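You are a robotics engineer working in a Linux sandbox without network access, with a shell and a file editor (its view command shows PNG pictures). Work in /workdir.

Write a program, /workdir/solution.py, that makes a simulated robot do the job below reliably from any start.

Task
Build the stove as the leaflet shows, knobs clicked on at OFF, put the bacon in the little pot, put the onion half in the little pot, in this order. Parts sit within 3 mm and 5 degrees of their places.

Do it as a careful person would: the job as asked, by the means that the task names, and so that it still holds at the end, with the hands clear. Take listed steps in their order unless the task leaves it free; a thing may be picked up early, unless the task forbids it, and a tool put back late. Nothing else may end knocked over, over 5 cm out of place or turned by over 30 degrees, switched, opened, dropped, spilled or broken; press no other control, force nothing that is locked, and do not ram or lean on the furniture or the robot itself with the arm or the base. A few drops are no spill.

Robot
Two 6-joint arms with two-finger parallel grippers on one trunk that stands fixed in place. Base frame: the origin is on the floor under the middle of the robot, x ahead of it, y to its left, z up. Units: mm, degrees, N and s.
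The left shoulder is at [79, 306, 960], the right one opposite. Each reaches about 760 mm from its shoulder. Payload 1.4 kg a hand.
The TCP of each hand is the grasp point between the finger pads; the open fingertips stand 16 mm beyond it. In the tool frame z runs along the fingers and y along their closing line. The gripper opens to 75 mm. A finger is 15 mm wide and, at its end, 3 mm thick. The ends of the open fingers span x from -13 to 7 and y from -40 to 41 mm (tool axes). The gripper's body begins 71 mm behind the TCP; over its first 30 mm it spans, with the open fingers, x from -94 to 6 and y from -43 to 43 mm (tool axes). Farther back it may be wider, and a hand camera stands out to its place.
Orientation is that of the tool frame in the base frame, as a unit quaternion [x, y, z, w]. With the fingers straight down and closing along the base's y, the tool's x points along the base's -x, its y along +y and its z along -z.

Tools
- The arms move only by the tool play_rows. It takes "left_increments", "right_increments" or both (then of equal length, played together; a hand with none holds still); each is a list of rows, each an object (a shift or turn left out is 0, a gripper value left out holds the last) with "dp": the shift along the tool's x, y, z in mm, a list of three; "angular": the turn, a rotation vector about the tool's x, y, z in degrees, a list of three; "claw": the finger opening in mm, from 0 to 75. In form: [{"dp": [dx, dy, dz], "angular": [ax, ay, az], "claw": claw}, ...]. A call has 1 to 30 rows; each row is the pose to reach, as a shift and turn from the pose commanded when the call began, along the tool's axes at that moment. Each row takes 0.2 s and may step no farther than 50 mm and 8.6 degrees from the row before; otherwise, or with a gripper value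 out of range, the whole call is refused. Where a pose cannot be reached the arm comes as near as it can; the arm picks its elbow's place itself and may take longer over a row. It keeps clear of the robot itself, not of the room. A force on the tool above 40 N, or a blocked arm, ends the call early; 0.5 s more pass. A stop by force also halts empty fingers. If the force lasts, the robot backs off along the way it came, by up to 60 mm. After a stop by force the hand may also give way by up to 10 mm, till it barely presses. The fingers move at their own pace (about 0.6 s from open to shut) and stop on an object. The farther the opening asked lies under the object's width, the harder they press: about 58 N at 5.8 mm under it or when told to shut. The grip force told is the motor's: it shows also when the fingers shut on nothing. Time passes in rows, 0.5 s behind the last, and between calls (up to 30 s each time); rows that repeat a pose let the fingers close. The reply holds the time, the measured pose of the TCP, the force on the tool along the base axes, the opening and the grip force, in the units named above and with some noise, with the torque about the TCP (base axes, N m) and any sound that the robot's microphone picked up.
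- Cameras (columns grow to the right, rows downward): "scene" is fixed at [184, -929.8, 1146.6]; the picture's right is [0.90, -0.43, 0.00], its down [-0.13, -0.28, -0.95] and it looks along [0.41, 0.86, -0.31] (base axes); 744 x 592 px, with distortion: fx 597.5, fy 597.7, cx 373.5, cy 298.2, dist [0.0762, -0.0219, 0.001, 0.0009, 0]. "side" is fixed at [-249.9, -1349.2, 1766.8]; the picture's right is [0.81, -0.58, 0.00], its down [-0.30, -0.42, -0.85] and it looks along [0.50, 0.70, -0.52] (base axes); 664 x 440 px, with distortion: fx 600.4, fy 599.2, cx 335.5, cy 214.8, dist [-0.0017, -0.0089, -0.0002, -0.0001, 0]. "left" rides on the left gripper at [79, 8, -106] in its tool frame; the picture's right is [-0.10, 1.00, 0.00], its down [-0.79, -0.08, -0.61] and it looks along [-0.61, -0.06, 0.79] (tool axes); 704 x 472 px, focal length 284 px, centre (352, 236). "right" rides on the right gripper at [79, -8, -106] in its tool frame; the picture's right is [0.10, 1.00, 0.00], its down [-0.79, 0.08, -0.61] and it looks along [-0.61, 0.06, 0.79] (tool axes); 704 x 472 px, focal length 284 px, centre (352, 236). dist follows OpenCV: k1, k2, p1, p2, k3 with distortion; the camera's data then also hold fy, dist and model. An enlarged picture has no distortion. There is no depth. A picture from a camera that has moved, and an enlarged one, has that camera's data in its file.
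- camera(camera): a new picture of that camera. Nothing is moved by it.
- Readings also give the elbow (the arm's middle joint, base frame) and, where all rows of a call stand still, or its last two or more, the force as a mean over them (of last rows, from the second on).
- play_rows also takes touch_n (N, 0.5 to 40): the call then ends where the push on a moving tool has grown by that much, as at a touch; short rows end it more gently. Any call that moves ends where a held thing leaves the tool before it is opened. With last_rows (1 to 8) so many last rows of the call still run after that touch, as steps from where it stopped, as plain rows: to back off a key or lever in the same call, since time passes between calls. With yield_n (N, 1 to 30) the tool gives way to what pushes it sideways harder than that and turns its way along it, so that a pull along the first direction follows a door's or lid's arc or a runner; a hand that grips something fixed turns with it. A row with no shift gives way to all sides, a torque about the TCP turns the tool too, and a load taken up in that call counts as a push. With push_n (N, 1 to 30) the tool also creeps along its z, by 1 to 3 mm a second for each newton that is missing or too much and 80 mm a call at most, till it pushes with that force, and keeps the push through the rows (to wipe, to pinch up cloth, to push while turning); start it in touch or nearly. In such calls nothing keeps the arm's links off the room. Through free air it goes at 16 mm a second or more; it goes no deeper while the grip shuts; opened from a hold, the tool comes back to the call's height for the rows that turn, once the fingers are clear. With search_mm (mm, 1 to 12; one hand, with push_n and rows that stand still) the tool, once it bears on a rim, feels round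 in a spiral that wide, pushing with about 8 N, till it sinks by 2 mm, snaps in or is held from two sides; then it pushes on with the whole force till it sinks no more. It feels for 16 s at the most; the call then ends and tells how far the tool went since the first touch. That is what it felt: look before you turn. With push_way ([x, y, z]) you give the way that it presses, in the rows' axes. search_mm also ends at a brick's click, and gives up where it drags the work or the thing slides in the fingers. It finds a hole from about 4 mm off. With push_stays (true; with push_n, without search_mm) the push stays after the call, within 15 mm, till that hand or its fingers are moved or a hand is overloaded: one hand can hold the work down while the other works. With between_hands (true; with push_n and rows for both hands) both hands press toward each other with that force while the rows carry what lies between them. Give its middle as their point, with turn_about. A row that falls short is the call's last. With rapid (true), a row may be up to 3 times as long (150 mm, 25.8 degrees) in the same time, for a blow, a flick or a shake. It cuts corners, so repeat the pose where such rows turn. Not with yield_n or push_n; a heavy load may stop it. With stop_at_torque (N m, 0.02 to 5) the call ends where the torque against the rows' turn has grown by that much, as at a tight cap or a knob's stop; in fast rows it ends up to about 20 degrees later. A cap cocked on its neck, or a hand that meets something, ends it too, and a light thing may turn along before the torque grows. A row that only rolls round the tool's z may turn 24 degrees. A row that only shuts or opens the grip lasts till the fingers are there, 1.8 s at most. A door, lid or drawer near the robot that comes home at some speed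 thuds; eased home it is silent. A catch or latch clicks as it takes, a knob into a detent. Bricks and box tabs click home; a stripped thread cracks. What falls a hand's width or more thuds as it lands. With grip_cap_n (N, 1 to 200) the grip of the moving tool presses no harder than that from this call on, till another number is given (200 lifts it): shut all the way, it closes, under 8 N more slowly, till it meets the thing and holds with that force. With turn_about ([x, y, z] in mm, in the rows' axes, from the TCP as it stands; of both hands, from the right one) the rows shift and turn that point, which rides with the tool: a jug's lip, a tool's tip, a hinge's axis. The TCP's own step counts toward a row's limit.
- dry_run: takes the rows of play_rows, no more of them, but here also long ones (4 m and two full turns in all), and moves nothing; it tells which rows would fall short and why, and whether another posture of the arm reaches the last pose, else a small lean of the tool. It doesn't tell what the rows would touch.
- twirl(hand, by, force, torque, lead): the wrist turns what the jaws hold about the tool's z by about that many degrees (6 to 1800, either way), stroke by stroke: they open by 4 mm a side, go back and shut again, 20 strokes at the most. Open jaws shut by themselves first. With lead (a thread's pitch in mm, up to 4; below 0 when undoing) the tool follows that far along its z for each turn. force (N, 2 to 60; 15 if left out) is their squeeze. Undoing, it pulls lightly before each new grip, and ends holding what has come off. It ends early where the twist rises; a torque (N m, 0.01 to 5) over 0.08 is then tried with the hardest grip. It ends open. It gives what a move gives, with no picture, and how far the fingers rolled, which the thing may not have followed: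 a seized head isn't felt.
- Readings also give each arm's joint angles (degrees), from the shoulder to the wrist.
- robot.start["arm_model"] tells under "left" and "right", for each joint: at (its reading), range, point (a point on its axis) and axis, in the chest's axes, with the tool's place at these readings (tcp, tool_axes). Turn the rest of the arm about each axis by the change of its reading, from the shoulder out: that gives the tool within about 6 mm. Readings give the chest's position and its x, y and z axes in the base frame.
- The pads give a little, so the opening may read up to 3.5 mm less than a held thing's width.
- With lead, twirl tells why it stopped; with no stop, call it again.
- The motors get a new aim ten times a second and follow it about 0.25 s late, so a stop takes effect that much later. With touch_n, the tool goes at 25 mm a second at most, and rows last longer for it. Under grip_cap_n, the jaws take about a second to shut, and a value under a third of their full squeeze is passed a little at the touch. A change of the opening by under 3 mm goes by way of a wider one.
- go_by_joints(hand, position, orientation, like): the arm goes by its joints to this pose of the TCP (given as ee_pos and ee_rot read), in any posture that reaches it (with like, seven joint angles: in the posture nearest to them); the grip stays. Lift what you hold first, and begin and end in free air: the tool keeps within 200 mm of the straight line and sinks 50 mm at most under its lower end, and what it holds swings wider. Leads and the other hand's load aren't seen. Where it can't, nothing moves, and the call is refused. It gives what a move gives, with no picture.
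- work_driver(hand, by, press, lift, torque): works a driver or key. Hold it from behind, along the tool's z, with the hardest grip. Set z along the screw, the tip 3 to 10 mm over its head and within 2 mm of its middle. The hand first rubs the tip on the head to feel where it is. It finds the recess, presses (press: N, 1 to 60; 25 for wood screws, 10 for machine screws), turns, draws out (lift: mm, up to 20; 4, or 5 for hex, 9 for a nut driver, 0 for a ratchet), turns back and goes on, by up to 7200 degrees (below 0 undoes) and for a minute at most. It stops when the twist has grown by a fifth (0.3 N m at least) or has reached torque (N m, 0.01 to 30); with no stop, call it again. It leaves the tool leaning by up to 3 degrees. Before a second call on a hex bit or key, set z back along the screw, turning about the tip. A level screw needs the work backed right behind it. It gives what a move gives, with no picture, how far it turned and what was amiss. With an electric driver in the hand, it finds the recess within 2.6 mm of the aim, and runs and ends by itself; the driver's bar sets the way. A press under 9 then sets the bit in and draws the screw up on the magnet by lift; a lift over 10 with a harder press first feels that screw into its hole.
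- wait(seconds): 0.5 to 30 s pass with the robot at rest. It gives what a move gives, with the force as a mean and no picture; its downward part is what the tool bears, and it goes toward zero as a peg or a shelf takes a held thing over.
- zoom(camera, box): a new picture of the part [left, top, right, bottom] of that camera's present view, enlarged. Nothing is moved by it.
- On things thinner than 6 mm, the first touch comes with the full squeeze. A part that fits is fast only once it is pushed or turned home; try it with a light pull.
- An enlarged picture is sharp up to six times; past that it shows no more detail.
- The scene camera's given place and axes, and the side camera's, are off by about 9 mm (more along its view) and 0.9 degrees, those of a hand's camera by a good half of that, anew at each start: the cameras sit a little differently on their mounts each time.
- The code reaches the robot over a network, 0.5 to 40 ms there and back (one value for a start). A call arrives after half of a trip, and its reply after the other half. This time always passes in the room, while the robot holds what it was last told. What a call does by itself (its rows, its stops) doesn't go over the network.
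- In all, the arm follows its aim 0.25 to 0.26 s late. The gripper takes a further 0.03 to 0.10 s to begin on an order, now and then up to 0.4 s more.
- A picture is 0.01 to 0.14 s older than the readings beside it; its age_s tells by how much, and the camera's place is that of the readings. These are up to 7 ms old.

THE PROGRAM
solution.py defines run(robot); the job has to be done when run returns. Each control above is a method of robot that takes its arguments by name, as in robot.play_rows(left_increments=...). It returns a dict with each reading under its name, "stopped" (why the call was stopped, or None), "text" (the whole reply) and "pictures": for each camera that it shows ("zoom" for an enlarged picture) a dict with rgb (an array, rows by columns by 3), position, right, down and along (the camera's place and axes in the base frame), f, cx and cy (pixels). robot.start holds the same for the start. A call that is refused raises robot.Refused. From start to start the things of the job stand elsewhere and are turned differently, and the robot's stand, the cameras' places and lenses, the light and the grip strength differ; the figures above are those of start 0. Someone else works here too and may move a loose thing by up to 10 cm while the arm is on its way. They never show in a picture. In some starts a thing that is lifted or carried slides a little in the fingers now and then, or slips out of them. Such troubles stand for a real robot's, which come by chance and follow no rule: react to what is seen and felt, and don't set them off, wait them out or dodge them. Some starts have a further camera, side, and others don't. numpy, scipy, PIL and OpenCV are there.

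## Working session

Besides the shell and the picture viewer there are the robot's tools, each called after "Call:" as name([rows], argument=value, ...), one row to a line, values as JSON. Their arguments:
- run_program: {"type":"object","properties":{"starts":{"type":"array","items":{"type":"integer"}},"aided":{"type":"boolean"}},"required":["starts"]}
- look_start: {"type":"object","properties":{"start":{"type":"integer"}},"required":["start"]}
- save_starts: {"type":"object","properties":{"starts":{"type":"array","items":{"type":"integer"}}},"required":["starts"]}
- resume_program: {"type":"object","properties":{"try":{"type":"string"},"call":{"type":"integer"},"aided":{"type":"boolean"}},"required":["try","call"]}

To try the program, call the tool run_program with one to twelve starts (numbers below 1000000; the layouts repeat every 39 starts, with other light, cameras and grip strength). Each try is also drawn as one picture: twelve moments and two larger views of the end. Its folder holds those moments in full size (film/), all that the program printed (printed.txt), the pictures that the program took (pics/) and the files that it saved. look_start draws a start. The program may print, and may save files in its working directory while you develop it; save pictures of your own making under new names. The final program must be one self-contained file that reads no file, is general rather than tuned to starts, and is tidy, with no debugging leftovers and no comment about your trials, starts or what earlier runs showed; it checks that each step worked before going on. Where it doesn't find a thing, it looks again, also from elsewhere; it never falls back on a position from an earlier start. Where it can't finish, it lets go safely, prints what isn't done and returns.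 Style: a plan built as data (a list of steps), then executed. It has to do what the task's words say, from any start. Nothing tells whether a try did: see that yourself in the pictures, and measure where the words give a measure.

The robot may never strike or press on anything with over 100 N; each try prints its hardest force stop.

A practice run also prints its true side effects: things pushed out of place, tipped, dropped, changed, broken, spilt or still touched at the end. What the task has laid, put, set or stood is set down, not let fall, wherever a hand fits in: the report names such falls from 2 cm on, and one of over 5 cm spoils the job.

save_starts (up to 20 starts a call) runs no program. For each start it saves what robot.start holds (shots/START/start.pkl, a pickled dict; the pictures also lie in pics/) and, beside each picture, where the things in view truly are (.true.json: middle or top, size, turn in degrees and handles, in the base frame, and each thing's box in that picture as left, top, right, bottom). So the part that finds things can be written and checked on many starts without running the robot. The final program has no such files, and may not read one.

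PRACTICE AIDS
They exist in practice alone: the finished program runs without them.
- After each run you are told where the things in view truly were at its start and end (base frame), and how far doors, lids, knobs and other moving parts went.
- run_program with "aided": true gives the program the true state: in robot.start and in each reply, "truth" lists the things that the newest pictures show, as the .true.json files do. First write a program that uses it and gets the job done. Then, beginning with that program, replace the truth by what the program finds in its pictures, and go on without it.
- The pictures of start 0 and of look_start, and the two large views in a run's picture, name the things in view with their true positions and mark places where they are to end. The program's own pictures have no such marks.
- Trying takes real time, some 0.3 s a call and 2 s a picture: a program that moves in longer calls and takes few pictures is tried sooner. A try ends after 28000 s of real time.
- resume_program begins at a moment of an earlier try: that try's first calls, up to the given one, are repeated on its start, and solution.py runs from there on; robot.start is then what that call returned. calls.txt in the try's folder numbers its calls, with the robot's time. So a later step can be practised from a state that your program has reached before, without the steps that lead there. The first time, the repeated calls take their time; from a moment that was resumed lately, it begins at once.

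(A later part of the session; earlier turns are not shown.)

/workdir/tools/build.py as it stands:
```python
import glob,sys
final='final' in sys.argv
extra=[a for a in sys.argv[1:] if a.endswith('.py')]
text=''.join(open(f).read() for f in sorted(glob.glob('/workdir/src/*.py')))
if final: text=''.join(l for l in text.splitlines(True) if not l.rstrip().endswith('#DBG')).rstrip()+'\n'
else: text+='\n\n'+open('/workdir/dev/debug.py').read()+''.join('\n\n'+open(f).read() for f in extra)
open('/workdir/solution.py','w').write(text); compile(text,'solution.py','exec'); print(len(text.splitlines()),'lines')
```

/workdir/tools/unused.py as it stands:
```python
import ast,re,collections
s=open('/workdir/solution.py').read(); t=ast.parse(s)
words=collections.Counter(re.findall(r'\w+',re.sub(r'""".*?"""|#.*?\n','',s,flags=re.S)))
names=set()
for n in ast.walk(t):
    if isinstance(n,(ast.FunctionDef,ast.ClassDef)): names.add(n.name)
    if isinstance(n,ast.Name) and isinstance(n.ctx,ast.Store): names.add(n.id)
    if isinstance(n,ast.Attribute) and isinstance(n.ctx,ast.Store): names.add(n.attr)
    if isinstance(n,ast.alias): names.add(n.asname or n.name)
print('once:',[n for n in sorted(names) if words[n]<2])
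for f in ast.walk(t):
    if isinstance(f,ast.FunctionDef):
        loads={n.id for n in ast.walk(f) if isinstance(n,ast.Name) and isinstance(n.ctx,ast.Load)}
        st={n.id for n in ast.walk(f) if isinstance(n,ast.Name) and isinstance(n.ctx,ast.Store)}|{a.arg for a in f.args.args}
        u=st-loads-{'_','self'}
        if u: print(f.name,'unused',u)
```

Call:
run_program(starts=[253,254,255,256,257,258,259,260,261,262,263,264])

```text
start 253: the program ran to its end; ended at 579 s after 268 calls; force stops 0; side effects: none; picture: runs/041_start253/film.png
truly, at the start (base frame, mm): table stove middle [435.0, 225.0, 775.0], turned -90.0 degrees; alloy ring base middle [279.0, 424.0, 758.0], turned 113.0 degrees; brass flame ring middle [449.0, 440.0, 755.0], turned -132.0 degrees; black flame cover middle [267.0, 39.0, 756.0], turned 122.0 degrees; pan support middle [280.0, 668.0, 772.0], turned -119.0 degrees; alloy ring base middle [266.0, 269.0, 749.0], turned -10.0 degrees; brass flame ring middle [270.0, 159.0, 746.0], turned -79.0 degrees; black flame cover middle [494.0, 10.0, 756.0], turned 112.0 degrees; pan support middle [470.0, 598.0, 774.0], turned -45.0 degrees; little pot middle [468.0, -138.0, 777.0], turned -90.0 degrees; stove knob middle [286.0, -122.0, 762.0], turned -115.0 degrees; stove knob middle [364.0, -47.0, 762.0], turned 103.0 degrees; bacon middle [315.0, -235.0, 759.0], turned 42.0 degrees; little pot top [468.0, -138.0, 753.0], turned 90.0 degrees; onion half middle [364.0, -165.0, 763.0], turned 165.0 degrees; little pot board middle [400.0, -90.0, 759.0], turned -90.0 degrees
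truly, at the end (base frame, mm): table stove middle [435.0, 225.0, 775.0], turned -90.0 degrees; alloy ring base middle [462.0, 307.0, 806.0], turned 64.0 degrees; brass flame ring middle [463.0, 145.0, 815.0], turned -172.0 degrees; black flame cover middle [462.0, 145.0, 823.0], turned 173.0 degrees; pan support middle [463.0, 308.0, 817.0], turned -90.0 degrees; alloy ring base middle [463.0, 144.0, 806.0], turned -50.0 degrees; brass flame ring middle [462.0, 307.0, 815.0], turned 11.0 degrees; black flame cover middle [462.0, 307.0, 823.0], turned 142.0 degrees; pan support middle [462.0, 144.0, 817.0], turned 180.0 degrees; little pot middle [463.0, 142.0, 870.0], turned -90.0 degrees; stove knob middle [359.0, 180.0, 809.0], turned -88.0 degrees; bacon middle [491.0, 136.0, 859.0], turned 70.0 degrees; little pot top [463.0, 142.0, 846.0], turned 90.0 degrees; onion half middle [446.0, 147.0, 860.0], turned -155.0 degrees; stove grate board middle [400.0, 540.0, 759.0], turned -90.0 degrees

start 254: the program ran to its end; ended at 668 s after 343 calls; force stops 0; side effects: none; picture: runs/041_start254/film.png
truly, at the start (base frame, mm): table stove middle [443.0, 175.0, 775.0], turned 3.0 degrees; alloy ring base middle [314.0, 366.0, 749.0], turned 66.0 degrees; brass flame ring middle [514.0, 442.0, 755.0], turned 146.0 degrees; black flame cover middle [420.0, 2.0, 756.0], turned -90.0 degrees; pan support middle [327.0, 593.0, 774.0], turned -119.0 degrees; alloy ring base middle [427.0, 354.0, 749.0], turned 34.0 degrees; brass flame ring middle [362.0, -83.0, 755.0], turned 12.0 degrees; black flame cover middle [556.0, -59.0, 756.0], turned 5.0 degrees; pan support middle [520.0, 598.0, 774.0], turned -45.0 degrees; little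 pot middle [510.0, -247.0, 774.0], turned -50.0 degrees; stove knob middle [293.0, -58.0, 762.0], turned -153.0 degrees; stove knob middle [430.0, -74.0, 762.0], turned -130.0 degrees; bacon middle [258.0, -165.0, 755.0], turned 99.0 degrees; little pot top [510.0, -244.0, 750.0], turned 130.0 degrees; onion half middle [331.0, -279.0, 754.0], turned 173.0 degrees; stove grate board middle [450.0, 540.0, 759.0], turned -90.0 degrees
truly, at the end (base frame, mm): table stove middle [443.0, 175.0, 775.0], turned 3.0 degrees; alloy ring base middle [523.0, 208.0, 806.0], turned 58.0 degrees; brass flame ring middle [359.0, 200.0, 815.0], turned 109.0 degrees; black flame cover middle [358.0, 200.0, 823.0], turned -57.0 degrees; pan support middle [359.0, 200.0, 817.0], turned -178.0 degrees; alloy ring base middle [360.0, 200.0, 806.0], turned 7.0 degrees; brass flame ring middle [523.0, 208.0, 815.0], turned 45.0 degrees; black flame cover middle [523.0, 208.0, 823.0], turned 28.0 degrees; pan support middle [524.0, 208.0, 817.0], turned -87.0 degrees; little pot middle [523.0, 208.0, 870.0], turned 3.0 degrees; stove knob middle [402.0, 97.0, 809.0], turned 3.0 degrees; stove knob middle [492.0, 102.0, 809.0], turned 5.0 degrees; bacon middle [551.0, 203.0, 861.0], turned 169.0 degrees; little pot top [523.0, 208.0, 846.0], turned -177.0 degrees; onion half middle [505.0, 212.0, 860.0], turned -98.0 degrees; stove grate board middle [450.0, 540.0, 759.0], turned -90.0 degrees
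the black cover does not sit right

start 255: the program ran to its end; ended at 625 s after 302 calls; force stops 0; side effects: none; picture: runs/041_start255/film.png
truly, at the start (base frame, mm): table stove middle [535.0, 125.0, 775.0], turned -90.0 degrees; alloy ring base middle [364.0, 56.0, 749.0], turned 53.0 degrees; brass flame ring middle [600.0, 370.0, 755.0], turned -88.0 degrees; black flame cover middle [571.0, -97.0, 756.0], turned -54.0 degrees; pan support middle [409.0, 542.0, 774.0], turned -46.0 degrees; alloy ring base middle [324.0, 188.0, 749.0], turned 179.0 degrees; brass flame ring middle [346.0, -59.0, 752.0], turned -107.0 degrees; black flame cover middle [464.0, -256.0, 756.0], turned 180.0 degrees; pan support middle [580.0, 484.0, 774.0], turned -89.0 degrees; little pot middle [568.0, -238.0, 777.0], turned -90.0 degrees; stove knob middle [322.0, -205.0, 753.0], turned 121.0 degrees; stove knob middle [406.0, -154.0, 762.0], turned 130.0 degrees; bacon middle [378.0, -265.0, 762.0], turned -78.0 degrees; little pot top [568.0, -238.0, 753.0], turned 90.0 degrees; onion half middle [397.0, -338.0, 759.0], turned -98.0 degrees; little pot board middle [500.0, -190.0, 759.0], turned -90.0 degrees
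truly, at the end (base frame, mm): table stove middle [535.0, 125.0, 775.0], turned -90.0 degrees; alloy ring base middle [563.0, 206.0, 806.0], turned 84.0 degrees; brass flame ring middle [563.0, 42.0, 815.0], turned -128.0 degrees; black flame cover middle [563.0, 41.0, 823.0], turned -33.0 degrees; pan support middle [562.0, 208.0, 817.0], turned -90.0 degrees; alloy ring base middle [563.0, 42.0, 806.0], turned 149.0 degrees; brass flame ring middle [562.0, 207.0, 815.0], turned -58.0 degrees; black flame cover middle [562.0, 207.0, 823.0], turned -129.0 degrees; pan support middle [562.0, 43.0, 817.0], turned -180.0 degrees; little pot middle [562.0, 44.0, 870.0], turned -92.0 degrees; stove knob middle [459.0, 80.0, 809.0], turned -92.0 degrees; stove knob middle [459.0, 170.0, 809.0], turned -94.0 degrees; bacon middle [588.0, 37.0, 859.0], turned -21.0 degrees; little pot top [562.0, 44.0, 846.0], turned 88.0 degrees; onion half middle [543.0, 51.0, 860.0], turned 72.0 degrees; stove grate board middle [500.0, 440.0, 759.0], turned -90.0 degrees
the fingers did not get round the black cover

start 256: the program ran to its end; ended at 538 s after 279 calls; force stops 0; side effects: none; picture: runs/041_start256/film.png
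truly, at the start (base frame, mm): table stove middle [485.0, 275.0, 775.0], turned -90.0 degrees; alloy ring base middle [325.0, 378.0, 749.0], turned 113.0 degrees; brass flame ring middle [475.0, 512.0, 755.0], turned 31.0 degrees; black flame cover middle [420.0, 52.0, 756.0], turned -90.0 degrees; pan support middle [349.0, 673.0, 774.0], turned -47.0 degrees; alloy ring base middle [378.0, 523.0, 758.0], turned 42.0 degrees; brass flame ring middle [318.0, -227.0, 746.0], turned -50.0 degrees; black flame cover middle [512.0, 52.0, 756.0], turned -90.0 degrees; pan support middle [507.0, 669.0, 774.0], turned -47.0 degrees; little pot middle [536.0, -107.0, 777.0], turned 179.0 degrees; stove knob middle [270.0, -62.0, 753.0], turned -135.0 degrees; stove knob middle [369.0, -9.0, 762.0], turned 5.0 degrees; bacon middle [328.0, -115.0, 762.0], turned -78.0 degrees; little pot top [536.0, -107.0, 753.0], turned -1.0 degrees; onion half middle [412.0, -97.0, 763.0], turned 46.0 degrees; little pot board middle [450.0, -40.0, 759.0], turned -90.0 degrees
truly, at the end (base frame, mm): table stove middle [485.0, 275.0, 775.0], turned -90.0 degrees; alloy ring base middle [512.0, 357.0, 806.0], turned 92.0 degrees; brass flame ring middle [512.0, 357.0, 815.0], turned 11.0 degrees; black flame cover middle [511.0, 357.0, 823.0], turned -41.0 degrees; pan support middle [513.0, 357.0, 817.0], turned -90.0 degrees; alloy ring base middle [513.0, 194.0, 806.0], turned -29.0 degrees; brass flame ring middle [513.0, 193.0, 815.0], turned 0.0 degrees; black flame cover middle [513.0, 193.0, 823.0], turned -67.0 degrees; pan support middle [512.0, 194.0, 817.0], turned -90.0 degrees; little pot middle [511.0, 194.0, 870.0], turned -89.0 degrees; stove knob middle [409.0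, 320.0, 809.0], turned -89.0 degrees; stove knob middle [409.0, 230.0, 809.0], turned -89.0 degrees; bacon middle [538.0, 189.0, 859.0], turned -20.0 degrees; little pot top [511.0, 194.0, 846.0], turned 91.0 degrees; onion half middle [492.0, 199.0, 860.0], turned 76.0 degrees; stove grate board middle [435.0, 613.0, 759.0], turned -92.0 degrees
the little pot does not sit right

start 257: the program ran to its end; ended at 594 s after 281 calls; force stops 0; side effects: none; picture: runs/041_start257/film.png
truly, at the start (base frame, mm): table stove middle [435.0, 125.0, 775.0], turned -90.0 degrees; alloy ring base middle [282.0, 56.0, 749.0], turned -8.0 degrees; brass flame ring middle [395.0, 342.0, 755.0], turned -13.0 degrees; black flame cover middle [265.0, 187.0, 747.0], turned 134.0 degrees; pan support middle [292.0, 555.0, 773.0], turned 105.0 degrees; alloy ring base middle [233.0, 316.0, 756.0], turned 30.0 degrees; brass flame ring middle [350.0, -122.0, 755.0], turned 87.0 degrees; black flame cover middle [513.0, -106.0, 756.0], turned 147.0 degrees; pan support middle [471.0, 499.0, 774.0], turned -45.0 degrees; little pot middle [475.0, -290.0, 777.0], turned -70.0 degrees; stove knob middle [275.0, -178.0, 762.0], turned -90.0 degrees; stove knob middle [343.0, -178.0, 762.0], turned -90.0 degrees; bacon middle [225.0, -240.0, 759.0], turned 34.0 degrees; little pot top [475.0, -290.0, 753.0], turned 110.0 degrees; onion half middle [326.0, -311.0, 763.0], turned 95.0 degrees; stove grate board middle [402.0, 441.0, 759.0], turned -90.0 degrees
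truly, at the end (base frame, mm): table stove middle [435.0, 125.0, 775.0], turned -90.0 degrees; alloy ring base middle [463.0, 208.0, 806.0], turned 102.0 degrees; brass flame ring middle [463.0, 43.0, 815.0], turned -53.0 degrees; black flame cover middle [463.0, 208.0, 823.0], turned -146.0 degrees; pan support middle [462.0, 207.0, 817.0], turned 0.0 degrees; alloy ring base middle [463.0, 43.0, 806.0], turned 60.0 degrees; brass flame ring middle [463.0, 208.0, 815.0], turned 127.0 degrees; black flame cover middle [463.0, 42.0, 823.0], turned 176.0 degrees; pan support middle [463.0, 44.0, 817.0], turned -90.0 degrees; little pot middle [462.0, 43.0, 870.0], turned -90.0 degrees; stove knob middle [359.0, 170.0, 809.0], turned -87.0 degrees; stove knob middle [359.0, 80.0, 809.0], turned -90.0 degrees; bacon middle [480.0, 61.0, 859.0], turned 40.0 degrees; little pot top [462.0, 43.0, 846.0], turned 90.0 degrees; onion half middle [449.0, 29.0, 860.0], turned 136.0 degrees; stove grate board middle [402.0, 441.0, 759.0], turned -90.0 degrees

start 258: the program ran to its end; ended at 494 s after 257 calls; force stops 0; side effects: none; picture: runs/041_start258/film.png
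truly, at the start (base frame, mm): table stove middle [485.0, 125.0, 775.0], turned -90.0 degrees; alloy ring base middle [304.0, 325.0, 758.0], turned -104.0 degrees; brass flame ring middle [530.0, 355.0, 755.0], turned -90.0 degrees; black flame cover middle [299.0, 33.0, 747.0], turned -40.0 degrees; pan support middle [324.0, 575.0, 771.0], turned -152.0 degrees; alloy ring base middle [294.0, 206.0, 749.0], turned -42.0 degrees; brass flame ring middle [311.0, -95.0, 755.0], turned 132.0 degrees; black flame cover middle [316.0, -278.0, 756.0], turned -157.0 degrees; pan support middle [520.0, 498.0, 774.0], turned -45.0 degrees; little pot middle [551.0, -267.0, 777.0], turned 72.0 degrees; stove knob middle [339.0, -177.0, 762.0], turned -19.0 degrees; stove knob middle [413.0, -206.0, 762.0], turned 46.0 degrees; bacon middle [387.0, -357.0, 758.0], turned 26.0 degrees; little pot top [551.0, -267.0, 753.0], turned -108.0 degrees; onion half middle [411.0, -281.0, 763.0], turned -90.0 degrees; stove grate board middle [450.0, 440.0, 759.0], turned -90.0 degrees
truly, at the end (base frame, mm): table stove middle [485.0, 125.0, 775.0], turned -90.0 degrees; alloy ring base middle [513.0, 42.0, 806.0], turned 175.0 degrees; brass flame ring middle [513.0, 43.0, 815.0], turned -120.0 degrees; black flame cover middle [512.0, 206.0, 823.0], turned 0.0 degrees; pan support middle [514.0, 42.0, 817.0], turned 90.0 degrees; alloy ring base middle [513.0, 206.0, 806.0], turned -12.0 degrees; brass flame ring middle [512.0, 206.0, 815.0], turned 171.0 degrees; black flame cover middle [513.0, 43.0, 823.0], turned -117.0 degrees; pan support middle [512.0, 208.0, 817.0], turned -90.0 degrees; little pot middle [513.0, 42.0, 870.0], turned 90.0 degrees; stove knob middle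 [409.0, 170.0, 809.0], turned -92.0 degrees; stove knob middle [409.0, 80.0, 809.0], turned -92.0 degrees; bacon middle [531.0, 59.0, 859.0], turned 131.0 degrees; little pot top [513.0, 42.0, 846.0], turned -90.0 degrees; onion half middle [501.0, 28.0, 860.0], turned -70.0 degrees; stove grate board middle [450.0, 440.0, 759.0], turned -90.0 degrees

start 259: the program ran to its end; ended at 692 s after 351 calls; force stops 0; side effects: none; picture: runs/041_start259/film.png
truly, at the start (base frame, mm): table stove middle [483.0, 199.0, 775.0], turned 3.0 degrees; alloy ring base middle [349.0, 365.0, 757.0], turned 78.0 degrees; brass flame ring middle [609.0, 396.0, 755.0], turned -61.0 degrees; black flame cover middle [581.0, -42.0, 756.0], turned 37.0 degrees; pan support middle [363.0, 606.0, 771.0], turned 28.0 degrees; alloy ring base middle [500.0, 372.0, 758.0], turned 178.0 degrees; brass flame ring middle [376.0, -10.0, 755.0], turned -62.0 degrees; black flame cover middle [409.0, -203.0, 756.0], turned 131.0 degrees; pan support middle [564.0, 606.0, 774.0], turned -142.0 degrees; little pot middle [565.0, -181.0, 777.0], turned -93.0 degrees; stove knob middle [329.0, -133.0, 759.0], turned 145.0 degrees; stove knob middle [402.0, -108.0, 762.0], turned -140.0 degrees; bacon middle [317.0, -197.0, 758.0], turned 105.0 degrees; little pot top [565.0, -181.0, 753.0], turned 87.0 degrees; onion half middle [439.0, -303.0, 754.0], turned -124.0 degrees; stove grate board middle [504.0, 492.0, 759.0], turned -88.0 degrees
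truly, at the end (base frame, mm): table stove middle [483.0, 199.0, 775.0], turned 3.0 degrees; alloy ring base middle [400.0, 223.0, 806.0], turned 40.0 degrees; brass flame ring middle [564.0, 230.0, 815.0], turned -81.0 degrees; black flame cover middle [565.0, 229.0, 823.0], turned 46.0 degrees; pan support middle [400.0, 224.0, 817.0], turned -88.0 degrees; alloy ring base middle [564.0, 231.0, 806.0], turned 159.0 degrees; brass flame ring middle [399.0, 222.0, 815.0], turned -43.0 degrees; black flame cover middle [400.0, 223.0, 823.0], turned -179.0 degrees; pan support middle [563.0, 231.0, 817.0], turned -178.0 degrees; little pot middle [563.0, 231.0, 870.0], turned 2.0 degrees; stove knob middle [441.0, 121.0, 809.0], turned 3.0 degrees; stove knob middle [531.0, 125.0, 809.0], turned 3.0 degrees; bacon middle [591.0, 225.0, 859.0], turned 173.0 degrees; little pot top [563.0, 231.0, 846.0], turned -178.0 degrees; onion half middle [545.0, 234.0, 860.0], turned 7.0 degrees; stove grate board middle [504.0, 492.0, 759.0], turned -88.0 degrees
the little pot does not sit right

start 260: the program ran to its end; ended at 604 s after 307 calls; force stops 0; side effects: none; picture: runs/041_start260/film.png
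truly, at the start (base frame, mm): table stove middle [535.0, 225.0, 775.0], turned -90.0 degrees; alloy ring base middle [357.0, 207.0, 749.0], turned -156.0 degrees; brass flame ring middle [417.0, 466.0, 755.0], turned -100.0 degrees; black flame cover middle [423.0, 14.0, 756.0], turned 166.0 degrees; pan support middle [404.0, 611.0, 774.0], turned -48.0 degrees; alloy ring base middle [354.0, 336.0, 749.0], turned -22.0 degrees; brass flame ring middle [327.0, -268.0, 746.0], turned 170.0 degrees; black flame cover middle [562.0, 2.0, 756.0], turned -90.0 degrees; pan support middle [562.0, 602.0, 774.0], turned -48.0 degrees; little pot middle [568.0, -138.0, 777.0], turned -90.0 degrees; stove knob middle [406.0, -68.0, 762.0], turned -75.0 degrees; stove knob middle [470.0, -64.0, 762.0], turned -137.0 degrees; bacon middle [391.0, -262.0, 753.0], turned -82.0 degrees; little pot top [568.0, -138.0, 753.0], turned 90.0 degrees; onion half middle [440.0, -155.0, 763.0], turned -63.0 degrees; stove grate board middle [489.0, 548.0, 759.0], turned -93.0 degrees
truly, at the end (base frame, mm): table stove middle [535.0, 225.0, 775.0], turned -90.0 degrees; alloy ring base middle [562.0, 307.0, 806.0], turned -116.0 degrees; brass flame ring middle [562.0, 306.0, 815.0], turned -130.0 degrees; black flame cover middle [562.0, 306.0, 823.0], turned -144.0 degrees; pan support middle [563.0, 308.0, 817.0], turned -90.0 degrees; alloy ring base middle [563.0, 143.0, 806.0], turned -52.0 degrees; brass flame ring middle [562.0, 143.0, 815.0], turned -139.0 degrees; black flame cover middle [562.0, 143.0, 823.0], turned -70.0 degrees; pan support middle [563.0, 144.0, 817.0], turned -90.0 degrees; little pot middle [562.0, 143.0, 870.0], turned -89.0 degrees; stove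 knob middle [459.0, 180.0, 809.0], turned -90.0 degrees; stove knob middle [459.0, 270.0, 809.0], turned -91.0 degrees; bacon middle [588.0, 135.0, 859.0], turned -20.0 degrees; little pot top [562.0, 143.0, 846.0], turned 91.0 degrees; onion half middle [544.0, 147.0, 860.0], turned 7.0 degrees; stove grate board middle [489.0, 548.0, 759.0], turned -93.0 degrees
the little pot does not sit right

start 261: the program ran to its end; ended at 611 s after 300 calls; force stops 0; side effects: onion half was let fall 3 cm into its place; picture: runs/041_start261/film.png
truly, at the start (base frame, mm): table stove middle [554.0, 76.0, 775.0], turned -89.0 degrees; alloy ring base middle [494.0, 317.0, 758.0], turned -136.0 degrees; brass flame ring middle [370.0, 238.0, 746.0], turned 137.0 degrees; black flame cover middle [470.0, -148.0, 756.0], turned -90.0 degrees; pan support middle [363.0, 475.0, 774.0], turned -135.0 degrees; alloy ring base middle [360.0, 45.0, 749.0], turned -30.0 degrees; brass flame ring middle [341.0, 156.0, 746.0], turned 88.0 degrees; black flame cover middle [360.0, -50.0, 747.0], turned -123.0 degrees; pan support middle [565.0, 462.0, 774.0], turned -43.0 degrees; little pot middle [568.0, -288.0, 777.0], turned -90.0 degrees; stove knob middle [330.0, -248.0, 759.0], turned 4.0 degrees; stove knob middle [421.0, -218.0, 762.0], turned 130.0 degrees; bacon middle [341.0, -432.0, 753.0], turned 68.0 degrees; little pot top [568.0, -288.0, 753.0], turned 90.0 degrees; onion half middle [422.0, -337.0, 763.0], turned -121.0 degrees; stove grate board middle [497.0, 401.0, 759.0], turned -88.0 degrees
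truly, at the end (base frame, mm): table stove middle [554.0, 76.0, 775.0], turned -89.0 degrees; alloy ring base middle [580.0, 158.0, 806.0], turned -156.0 degrees; brass flame ring middle [583.0, -4.0, 815.0], turned 97.0 degrees; black flame cover middle [583.0, -5.0, 823.0], turned -81.0 degrees; pan support middle [585.0, -5.0, 817.0], turned -179.0 degrees; alloy ring base middle [583.0, -5.0, 806.0], turned -51.0 degrees; brass flame ring middle [579.0, 158.0, 815.0], turned 88.0 degrees; black flame cover middle [579.0, 157.0, 823.0], turned -74.0 degrees; pan support middle [580.0, 160.0, 817.0], turned -88.0 degrees; little pot middle [583.0, -5.0, 870.0], turned -90.0 degrees; stove knob middle [479.0, 30.0, 809.0], turned -91.0 degrees; stove knob middle [477.0, 120.0, 809.0], turned -89.0 degrees; bacon middle [607.0, 2.0, 859.0], turned 111.0 degrees; little pot top [583.0, -5.0, 846.0], turned 90.0 degrees; onion half middle [572.0, -19.0, 860.0], turned -82.0 degrees; stove grate board middle [497.0, 401.0, 759.0], turned -88.0 degrees
the little pot does not sit right

start 262: the program ran to its end; ended at 554 s after 280 calls; force stops 0; side effects: none; picture: runs/041_start262/film.png
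truly, at the start (base frame, mm): table stove middle [485.0, 125.0, 775.0], turned -90.0 degrees; alloy ring base middle [319.0, 315.0, 758.0], turned 9.0 degrees; brass flame ring middle [509.0, 341.0, 755.0], turned -177.0 degrees; black flame cover middle [426.0, -105.0, 756.0], turned -90.0 degrees; pan support middle [322.0, 552.0, 772.0], turned -166.0 degrees; alloy ring base middle [358.0, 399.0, 758.0], turned -164.0 degrees; brass flame ring middle [312.0, -105.0, 755.0], turned -1.0 degrees; black flame cover middle [303.0, 161.0, 747.0], turned 108.0 degrees; pan support middle [520.0, 498.0, 774.0], turned -45.0 degrees; little pot middle [525.0, -245.0, 777.0], turned -90.0 degrees; stove knob middle [279.0, -208.0, 753.0], turned 32.0 degrees; stove knob middle [375.0, -168.0, 762.0], turned 8.0 degrees; bacon middle [306.0, -296.0, 762.0], turned -157.0 degrees; little pot top [525.0, -245.0, 753.0], turned 90.0 degrees; onion half middle [409.0, -248.0, 763.0], turned -39.0 degrees; little pot board middle [456.0, -197.0, 759.0], turned -90.0 degrees
truly, at the end (base frame, mm): table stove middle [485.0, 125.0, 775.0], turned -90.0 degrees; alloy ring base middle [512.0, 207.0, 806.0], turned -11.0 degrees; brass flame ring middle [512.0, 44.0, 815.0], turned 163.0 degrees; black flame cover middle [513.0, 207.0, 823.0], turned -50.0 degrees; pan support middle [512.0, 207.0, 817.0], turned 90.0 degrees; alloy ring base middle [512.0, 44.0, 806.0], turned 155.0 degrees; brass flame ring middle [512.0, 207.0, 815.0], turned 40.0 degrees; black flame cover middle [512.0, 44.0, 823.0], turned 88.0 degrees; pan support middle [513.0, 44.0, 817.0], turned -90.0 degrees; little pot middle [512.0, 43.0, 870.0], turned -93.0 degrees; stove knob middle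 [409.0, 80.0, 809.0], turned -88.0 degrees; stove knob middle [409.0, 170.0, 809.0], turned -91.0 degrees; bacon middle [538.0, 30.0, 859.0], turned -105.0 degrees; little pot top [512.0, 43.0, 846.0], turned 87.0 degrees; onion half middle [521.0, 71.0, 860.0], turned 33.0 degrees; stove grate board middle [450.0, 440.0, 759.0], turned -90.0 degrees

start 263: the program ran to its end; ended at 687 s after 342 calls; force stops 0; side effects: onion half was let fall 3 cm into its place; picture: runs/041_start263/film.png
truly, at the start (base frame, mm): table stove middle [635.0, 75.0, 775.0], turned -90.0 degrees; alloy ring base middle [450.0, 326.0, 758.0], turned -7.0 degrees; brass flame ring middle [579.0, 300.0, 755.0], turned 20.0 degrees; black flame cover middle [543.0, -151.0, 756.0], turned 177.0 degrees; pan support middle [494.0, 527.0, 772.0], turned 85.0 degrees; alloy ring base middle [477.0, 226.0, 749.0], turned -2.0 degrees; brass flame ring middle [469.0, 12.0, 746.0], turned 96.0 degrees; black flame cover middle [433.0, -161.0, 753.0], turned -103.0 degrees; pan support middle [670.0, 448.0, 774.0], turned -45.0 degrees; little pot middle [673.0, -291.0, 777.0], turned -89.0 degrees; stove knob middle [402.0, -262.0, 753.0], turned 65.0 degrees; stove knob middle [531.0, -241.0, 762.0], turned -50.0 degrees; bacon middle [491.0, -392.0, 758.0], turned -13.0 degrees; little pot top [673.0, -291.0, 753.0], turned 91.0 degrees; onion half middle [562.0, -361.0, 763.0], turned -38.0 degrees; stove grate board middle [600.0, 390.0, 759.0], turned -90.0 degrees
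truly, at the end (base frame, mm): table stove middle [635.0, 75.0, 775.0], turned -90.0 degrees; alloy ring base middle [663.0, 156.0, 806.0], turned -29.0 degrees; brass flame ring middle [662.0, -7.0, 815.0], turned -10.0 degrees; black flame cover middle [663.0, 156.0, 823.0], turned -175.0 degrees; pan support middle [662.0, 157.0, 817.0], turned 0.0 degrees; alloy ring base middle [662.0, -7.0, 806.0], turned -38.0 degrees; brass flame ring middle [662.0, 156.0, 815.0], turned 115.0 degrees; black flame cover middle [661.0, -7.0, 823.0], turned -75.0 degrees; pan support middle [663.0, -6.0, 817.0], turned -90.0 degrees; little pot middle [662.0, -7.0, 870.0], turned -91.0 degrees; stove knob middle [559.0, 30.0, 809.0], turned -89.0 degrees; stove knob middle [559.0, 120.0, 809.0], turned -90.0 degrees; bacon middle [686.0, -18.0, 859.0], turned 35.0 degrees; little pot top [662.0, -7.0, 846.0], turned 89.0 degrees; onion half middle [639.0, -10.0, 860.0], turned -2.0 degrees; stove grate board middle [600.0, 390.0, 759.0], turned -90.0 degrees
the little pot does not sit right

start 264: the program ran to its end; ended at 562 s after 268 calls; force stops 0; side effects: none; picture: runs/041_start264/film.png
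truly, at the start (base frame, mm): table stove middle [535.0, 125.0, 775.0], turned -90.0 degrees; alloy ring base middle [318.0, 136.0, 749.0], turned 49.0 degrees; brass flame ring middle [556.0, 341.0, 755.0], turned 19.0 degrees; black flame cover middle [484.0, -111.0, 756.0], turned 84.0 degrees; pan support middle [382.0, 500.0, 774.0], turned 117.0 degrees; alloy ring base middle [358.0, 248.0, 749.0], turned -35.0 degrees; brass flame ring middle [360.0, 20.0, 746.0], turned -32.0 degrees; black flame cover middle [581.0, -161.0, 756.0], turned 85.0 degrees; pan support middle [570.0, 498.0, 774.0], turned -45.0 degrees; little pot middle [571.0, -341.0, 774.0], turned 65.0 degrees; stove knob middle [357.0, -143.0, 762.0], turned -162.0 degrees; stove knob middle [514.0, -182.0, 762.0], turned -82.0 degrees; bacon middle [362.0, -315.0, 762.0], turned -131.0 degrees; onion half middle [426.0, -236.0, 763.0], turned -116.0 degrees; little pot board middle [500.0, -190.0, 759.0], turned -90.0 degrees; stove grate board middle [500.0, 440.0, 759.0], turned -90.0 degrees
truly, at the end (base frame, mm): table stove middle [535.0, 125.0, 775.0], turned -90.0 degrees; alloy ring base middle [563.0, 43.0, 806.0], turned 20.0 degrees; brass flame ring middle [562.0, 42.0, 815.0], turned 9.0 degrees; black flame cover middle [562.0, 206.0, 823.0], turned 114.0 degrees; pan support middle [562.0, 207.0, 817.0], turned 0.0 degrees; alloy ring base middle [562.0, 207.0, 806.0], turned -44.0 degrees; brass flame ring middle [562.0, 207.0, 815.0], turned -31.0 degrees; black flame cover middle [562.0, 42.0, 823.0], turned 115.0 degrees; pan support middle [562.0, 44.0, 817.0], turned -90.0 degrees; little pot middle [562.0, 44.0, 870.0], turned 90.0 degrees; stove knob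 middle [459.0, 170.0, 809.0], turned -92.0 degrees; stove knob middle [459.0, 80.0, 809.0], turned -92.0 degrees; bacon middle [580.0, 58.0, 859.0], turned -140.0 degrees; little pot top [562.0, 44.0, 846.0], turned -90.0 degrees; onion half middle [568.0, 14.0, 860.0], turned -136.0 degrees; stove grate board middle [500.0, 440.0, 759.0], turned -90.0 degrees
truly, parts that move: green mailer right front ear turns from 90 (shut) to 0 (open) degrees: -0 at the start, -0 to -0 on the way, -0 at the end; green mailer front wall turns from 90 (shut) to 0 (open) degrees: 0 at the start, 0 to 0 on the way, 0 at the end
the brass ring is not where it was
```

```bash
cd /workdir && ls && ls runs | tail -30 && wc -l src/*.py
```

```text
dev
final_036.py
pics
runs
shots
solution.py
src
src_032
src_034
src_035
src_038
src_039
start0
tools
view
039_start170
039_start185
039_start195
039_start196
039_start197
039_start199
040_start237
040_start239
040_start241
040_start242
040_start243
040_start244
040_start246
040_start247
040_start249
040_start250
040_start251
040_start252
041_start253
041_start254
041_start255
041_start256
041_start257
041_start258
041_start259
041_start260
041_start261
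041_start262
041_start263
041_start264
    13 src/00_head.py
    99 src/10_geometry.py
   134 src/20_shapes_core.py
   168 src/25_things.py
   185 src/30_vision_core.py
    94 src/35_colours.py
    84 src/40_kinematics.py
    60 src/45_gripper.py
   336 src/50_arm.py
   152 src/55_scene.py
   171 src/60_seeing.py
   159 src/70_planning.py
   510 src/80_actions.py
    33 src/90_run.py
  2198 total
```

```bash
cd /workdir && ls runs/041_start253 && tail -60 runs/041_start253/dbg.txt
```

```text
calls.txt
dbg.txt
film
film.png
log.pkl
pics
printed.txt
solution.py
   in hand #46 pan support 0.77 282 [-0.26  0.    0.56 -0.07 -0.5  -0.01] lean 0.31 z 821.03
   stove 0.54 815.14 [-0.52 -0.66 -0.01  0.27  0.05 -0.03]
   line up [ 0.    1.13  0.   -0.15 -0.09  0.  ]
   lowered [-0.78  0.44  0.22  0.16  0.2  -0.1 ] (-4.20 2.60 -0.20)
   stove 0.56 963.26 [ 0.38 -0.27  0.89  0.06  0.09 -0.05]
   check #47 pan support 0.64 341 [-0.29 -0.43 -0.25  0.02 -0.08 -0.22] lean 0.08 z 796.00
STEP put the little pot on the right support 536.06
 leg little pot left 4.70 tilt 33.00 final True [54.   60.04 57.14 30.75 91.72  3.85] [ 26.31  10.66 114.31  25.06  77.51 -19.95]
   inspect #48 little pot 0.62 255 [-0.29  0.55 -0.31 -0.19  0.16 -0.07] lean 0.52 z 752.69
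 leg little pot left 2.31 tilt 33.00 final True [54.1  59.71 57.98 30.13 91.97  3.73] [ 26.31  10.66 114.31  25.06  77.51 -19.95]
   take miss [-0.89 -0.33  0.14  0.06 -0.24 -0.17]
   gripped 3.60 3.50 58.10 [ 0.88  0.75  0.2   0.37 -0.76  0.21]
   kept/slid 0.63 205.95 0.65 203.99 1.02
   in hand #49 little pot 0.63 205 [ 2.53 -3.21  1.58  2.11  0.6  -1.95] lean 3.72 z 858.31
   stove 0.58 143.29 [-2.06  2.29 -0.28  0.28 -0.02 -0.12]
   line up [ 0.    1.06  0.   -0.77 -0.13  0.  ]
   line up [ 0.    1.04  0.   -0.56 -0.17  0.  ]
   line up [ 0.    1.04  0.   -0.34 -0.18  0.  ]
   line up [ 0.    1.04  0.   -0.12  0.12  0.  ]
   lowered [-0.5  -0.26  0.58 -0.24 -0.06  0.11] (-2.90 2.50 -3.80)
   stove 0.52 984.73 [ 0.73 -0.02 -0.45 -0.23  0.14 -0.03]
   check #50 little pot 0.64 290 [ 1.18  0.28 -0.18  0.79  0.05  0.3 ] lean 0.79 z 845.97
   stove 0.52 1355.48 [ 1.02 -0.53  1.25 -0.15 -0.36 -0.04]
   check #51 little pot 0.65 304 [   0.91    0.52   -0.37   -0.73    1.06 -179.24] lean 0.82 z 845.73
STEP put the bacon in the little pot 590.86
 leg bacon right 15.40 tilt 8.00 final False [  0.31  19.77 138.2   17.45  80.    48.35] [45.01 42.18 95.3  35.38 90.01  5.14]
   inspect #52 bacon 0.71 182 [ 3.42  0.22 -5.32 -1.05  0.31 -0.12] lean 14.86 z 746.11
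 leg bacon left 8.68 tilt 44.00 final True [ 70.33  67.79  50.55  33.91 109.46  14.62] [ 21.94  15.51 120.08   1.25  91.14   1.35]
   inspect #53 bacon 0.65 206 [-1.87 -1.    2.26  0.46  0.37  0.61] lean 15.33 z 748.37
 leg bacon left 15.89 tilt 44.00 final True [ 70.53  68.84  47.68  36.58 109.66  15.47] [ 21.94  15.51 120.08   1.25  91.14   1.35]
   take miss [-1.34  2.73 -6.48  0.77  0.34 -0.1 ]
   take miss [-0.49  1.2  -4.03  0.5   0.21 -0.11]
   take miss [-0.07  0.19 -1.24  0.2   0.1  -0.11]
   gripped 35.50 38.00 13.20 [-0.04  0.17 -1.24  0.2   0.09 -0.1 ]
   kept/slid 0.76 108.20 0.81 111.13 1.12
   in hand #54 bacon 0.76 108 [-1.52 -0.74 -1.28  0.09 -0.06  0.03] lean 0.12 z 926.30
   stove 0.00 0 [-422.73 -226.45 -796.19    0.      0.     89.58]
   line up [ 0.    1.41  0.    0.06 -0.12  0.  ]
   lowered [ 1.07  0.1   4.22 -0.04 -0.16  0.14] (1.00 0.50 1.70)
   lowered [ 1.48 -0.07  0.63 -0.   -0.04  0.15] (-1.20 0.40 1.00)
   stove 0.52 193.16 [ 1.02 -0.29 -0.16 -0.39  0.22 -0.15]
   check #55 bacon 0.69 0 [ 0.97  1.15 -6.27  0.59  0.92  0.37] lean 1.09 z 847.93
STEP put the onion half in the little pot 684.28
 leg onion half left 11.07 tilt 22.00 final True [58.05 62.18 57.78 38.7  88.96 -1.84] [ 22.43  20.16 103.05  35.64  90.7    2.19]
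   inspect #56 onion half 0.75 103 [ 1.88  1.47 -1.61 -0.17  0.26 -0.  ] lean 0.17 z 751.88
 leg onion half left 8.85 tilt 22.00 final True [57.73 62.33 57.86 38.54 88.7  -2.08] [ 22.43  20.16 103.05  35.64  90.7    2.19]
   take miss [ 0.13 -0.05 -1.1   0.15 -0.04  0.05]
   gripped 42.70 44 9.60 [ 0.35  0.13 -1.5   0.13 -0.04  0.11]
   kept/slid 0.68 76.42 0.68 75.86 0.99
   in hand #57 onion half 0.68 76 [ 0.14 -0.18  0.19  0.9   0.69 -0.5 ] lean 1.19 z 923.70
   stove 0.54 458.84 [-1.11 -0.66  0.01  0.38  0.66 -0.08]
   line up [0.   1.21 0.   0.22 0.06 0.  ]
   line up [ 0.    1.1   0.   -0.15  0.07  0.  ]
   lowered [-0.05 -0.53  3.75  0.02  0.05 -0.13] (0.00 0.20 2.10)
   lowered [ 0.07 -0.6  -1.82  0.1   0.23 -0.14] (-0.90 -0.60 0.30)
   stove 0.56 665.36 [ 0.95 -0.64 -0.37 -0.35 -0.07  0.05]
   check #58 onion half 0.77 0 [  0.14  -0.23 -13.86   0.38   0.18 -40.03] lean 0.42 z 850.50
STEP see that the little pot still sits right 718.78
   stove 0.53 982.68 [ 1.09 -0.57  0.73 -0.16  0.12 -0.05]
   check #59 little pot 0.60 285 [  1.01   0.24  -0.07   0.44  -1.08 178.91] lean 0.74 z 846.38
```

```bash
cd /workdir && grep -n -i "knob" runs/041_start253/dbg.txt | head -40; cat runs/041_start253/printed.txt
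```

```text
40:candidate knob [355.   -46.33 752.84] 0.92 0.65 [353.96 -47.32 753.95] 0.13 103.51
41:candidate knob [ 275.   -121.33  752.84] 0.87 0.56 [ 276.19 -122.43  754.13] 0.13 -114.04
42:candidate knob [ 310.   -236.33  744.12] 0.72 0.26 [ 308.66 -230.59  755.68] 39.30 158.74
43:candidate knob [290.   603.67 753.3 ] 0.51 0.28 [294.74 608.59 751.76] 0.38 -78.23
44:candidate knob [265.   593.67 753.3 ] 0.50 0.24 [267.45 588.58 747.01] 0.37 90.26
52:survey [423.02 224.93 796.12 -89.73] ((little pot [ 459.   -136.38  753.01]) (brass ring [257.79 158.34 745.86]) (brass ring [436.98 440.73 752.21]) (pan support [456.64 598.21 754.19]) (pan support [267.44 666.21 750.92]) (alloy base [254.02 268.16 745.08]) (alloy base [266.14 422.86 753.81]) (black cover [484.12   9.52 752.18]) (black cover [255.87  31.42 746.51]) (knob [353.96 -47.32 753.95]) (knob [ 276.19 -122.43  754.13]) (onion half [ 354.39 -164.72  753.49]) (bacon [ 306.04 -230.71  751.42]))
53:STEP click the left knob on at OFF 156.78
54: leg knob left 4.23 tilt 8.00 final True [63.14 57.73 65.71 49.08 91.05  8.97] [  7.53  15.6  125.3   32.17  87.08 -22.08]
55:   inspect #15 knob 0.80 213 [ 0.35 -1.01 -1.13  0.32  0.05 -0.08] lean 0.43 z 753.00
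56: leg knob left 1.94 tilt 8.00 final True [63.11 58.03 65.39 49.04 90.92  8.89] [  7.53  15.6  125.3   32.17  87.08 -22.08]
60:   in hand #16 knob 0.72 149 [-0.46 -0.19  0.4   0.36  0.52  0.61] lean 0.40 z 833.73
66:   check #17 knob 0.70 213 [ 0.59  0.39 -0.94  0.45  0.98  1.13] lean 1.07 z 798.61
67:STEP click the right knob on at OFF 213.56
68: leg knob left 6.48 tilt 0.00 final True [ 55.78  52.4   77.1   50.8   89.93 -80.77] [ 17.01  24.17 114.22  42.05  90.    47.27]
69:   inspect #18 knob 0.79 216 [-1.48 -0.56 -1.29  0.31 -0.1   0.3 ] lean 0.42 z 752.66
70: leg knob left 4.17 tilt 0.00 final True [ 55.92  52.52  77.16  50.65  89.8  -80.33] [ 17.01  24.17 114.22  42.05  90.    47.27]
74:   in hand #19 knob 0.66 156 [-1.66 -0.03 -0.18  0.82 -0.18  1.07] lean 0.75 z 834.32
82:   check #20 knob 0.74 216 [ 0.06  0.73 -1.02  0.65 -0.89 -0.4 ] lean 1.10 z 798.48
```

View /workdir/runs/041_start253/film.png

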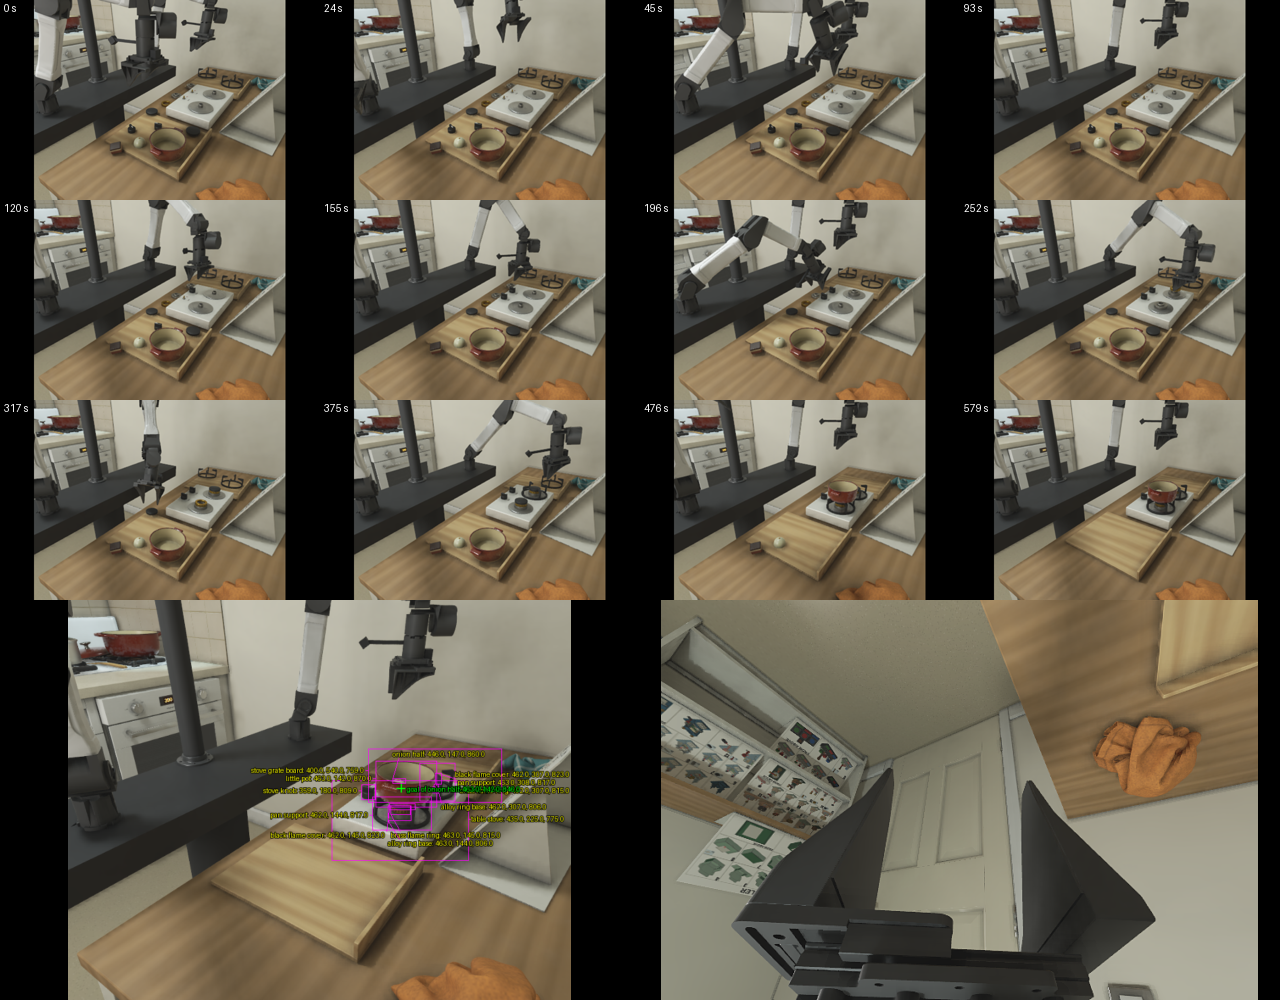

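```bash
cd /workdir && ls runs/041_start253/film runs/041_start253/pics | head -90; python tools/build.py final && python tools/unused.py; awk 'length>120' solution.py | wc -l; wc -l solution.py; grep -n -i "dbg\|debug\|truth\|open(" solution.py
```

```text
runs/041_start253/film:
00_0s.png
01_24s.png
02_45s.png
03_93s.png
04_120s.png
05_155s.png
06_196s.png
07_252s.png
08_317s.png
09_375s.png
10_476s.png
11_579s.png

runs/041_start253/pics:
000_left.json
000_left.png
000_right.json
000_right.png
000_scene.json
000_scene.png
000_side.json
000_side.png
004_left.json
004_left.png
007_left.json
007_left.png
009_left.json
009_left.png
012_left.json
012_left.png
015_left.json
015_left.png
017_left.json
017_left.png
020_left.json
020_left.png
024_right.json
024_right.png
026_right.json
026_right.png
029_right.json
029_right.png
031_right.json
031_right.png
034_right.json
034_right.png
036_right.json
036_right.png
039_right.json
039_right.png
042_zoom.json
042_zoom.png
051_zoom.json
051_zoom.png
057_left.json
057_left.png
065_left.json
065_left.png
068_zoom.json
068_zoom.png
074_left.json
074_left.png
084_left.json
084_left.png
087_zoom.json
087_zoom.png
092_left.json
092_left.png
101_left.json
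101_left.png
108_zoom.json
108_zoom.png
115_right.json
115_right.png
122_right.json
122_right.png
130_zoom.json
130_zoom.png
134_left.json
134_left.png
142_left.json
142_left.png
144_zoom.json
144_zoom.png
149_left.json
149_left.png
157_left.json
157_left.png
159_zoom.json
2175 lines
once: ['run']
colour_match unused {'total'}
0
2175 solution.py
```

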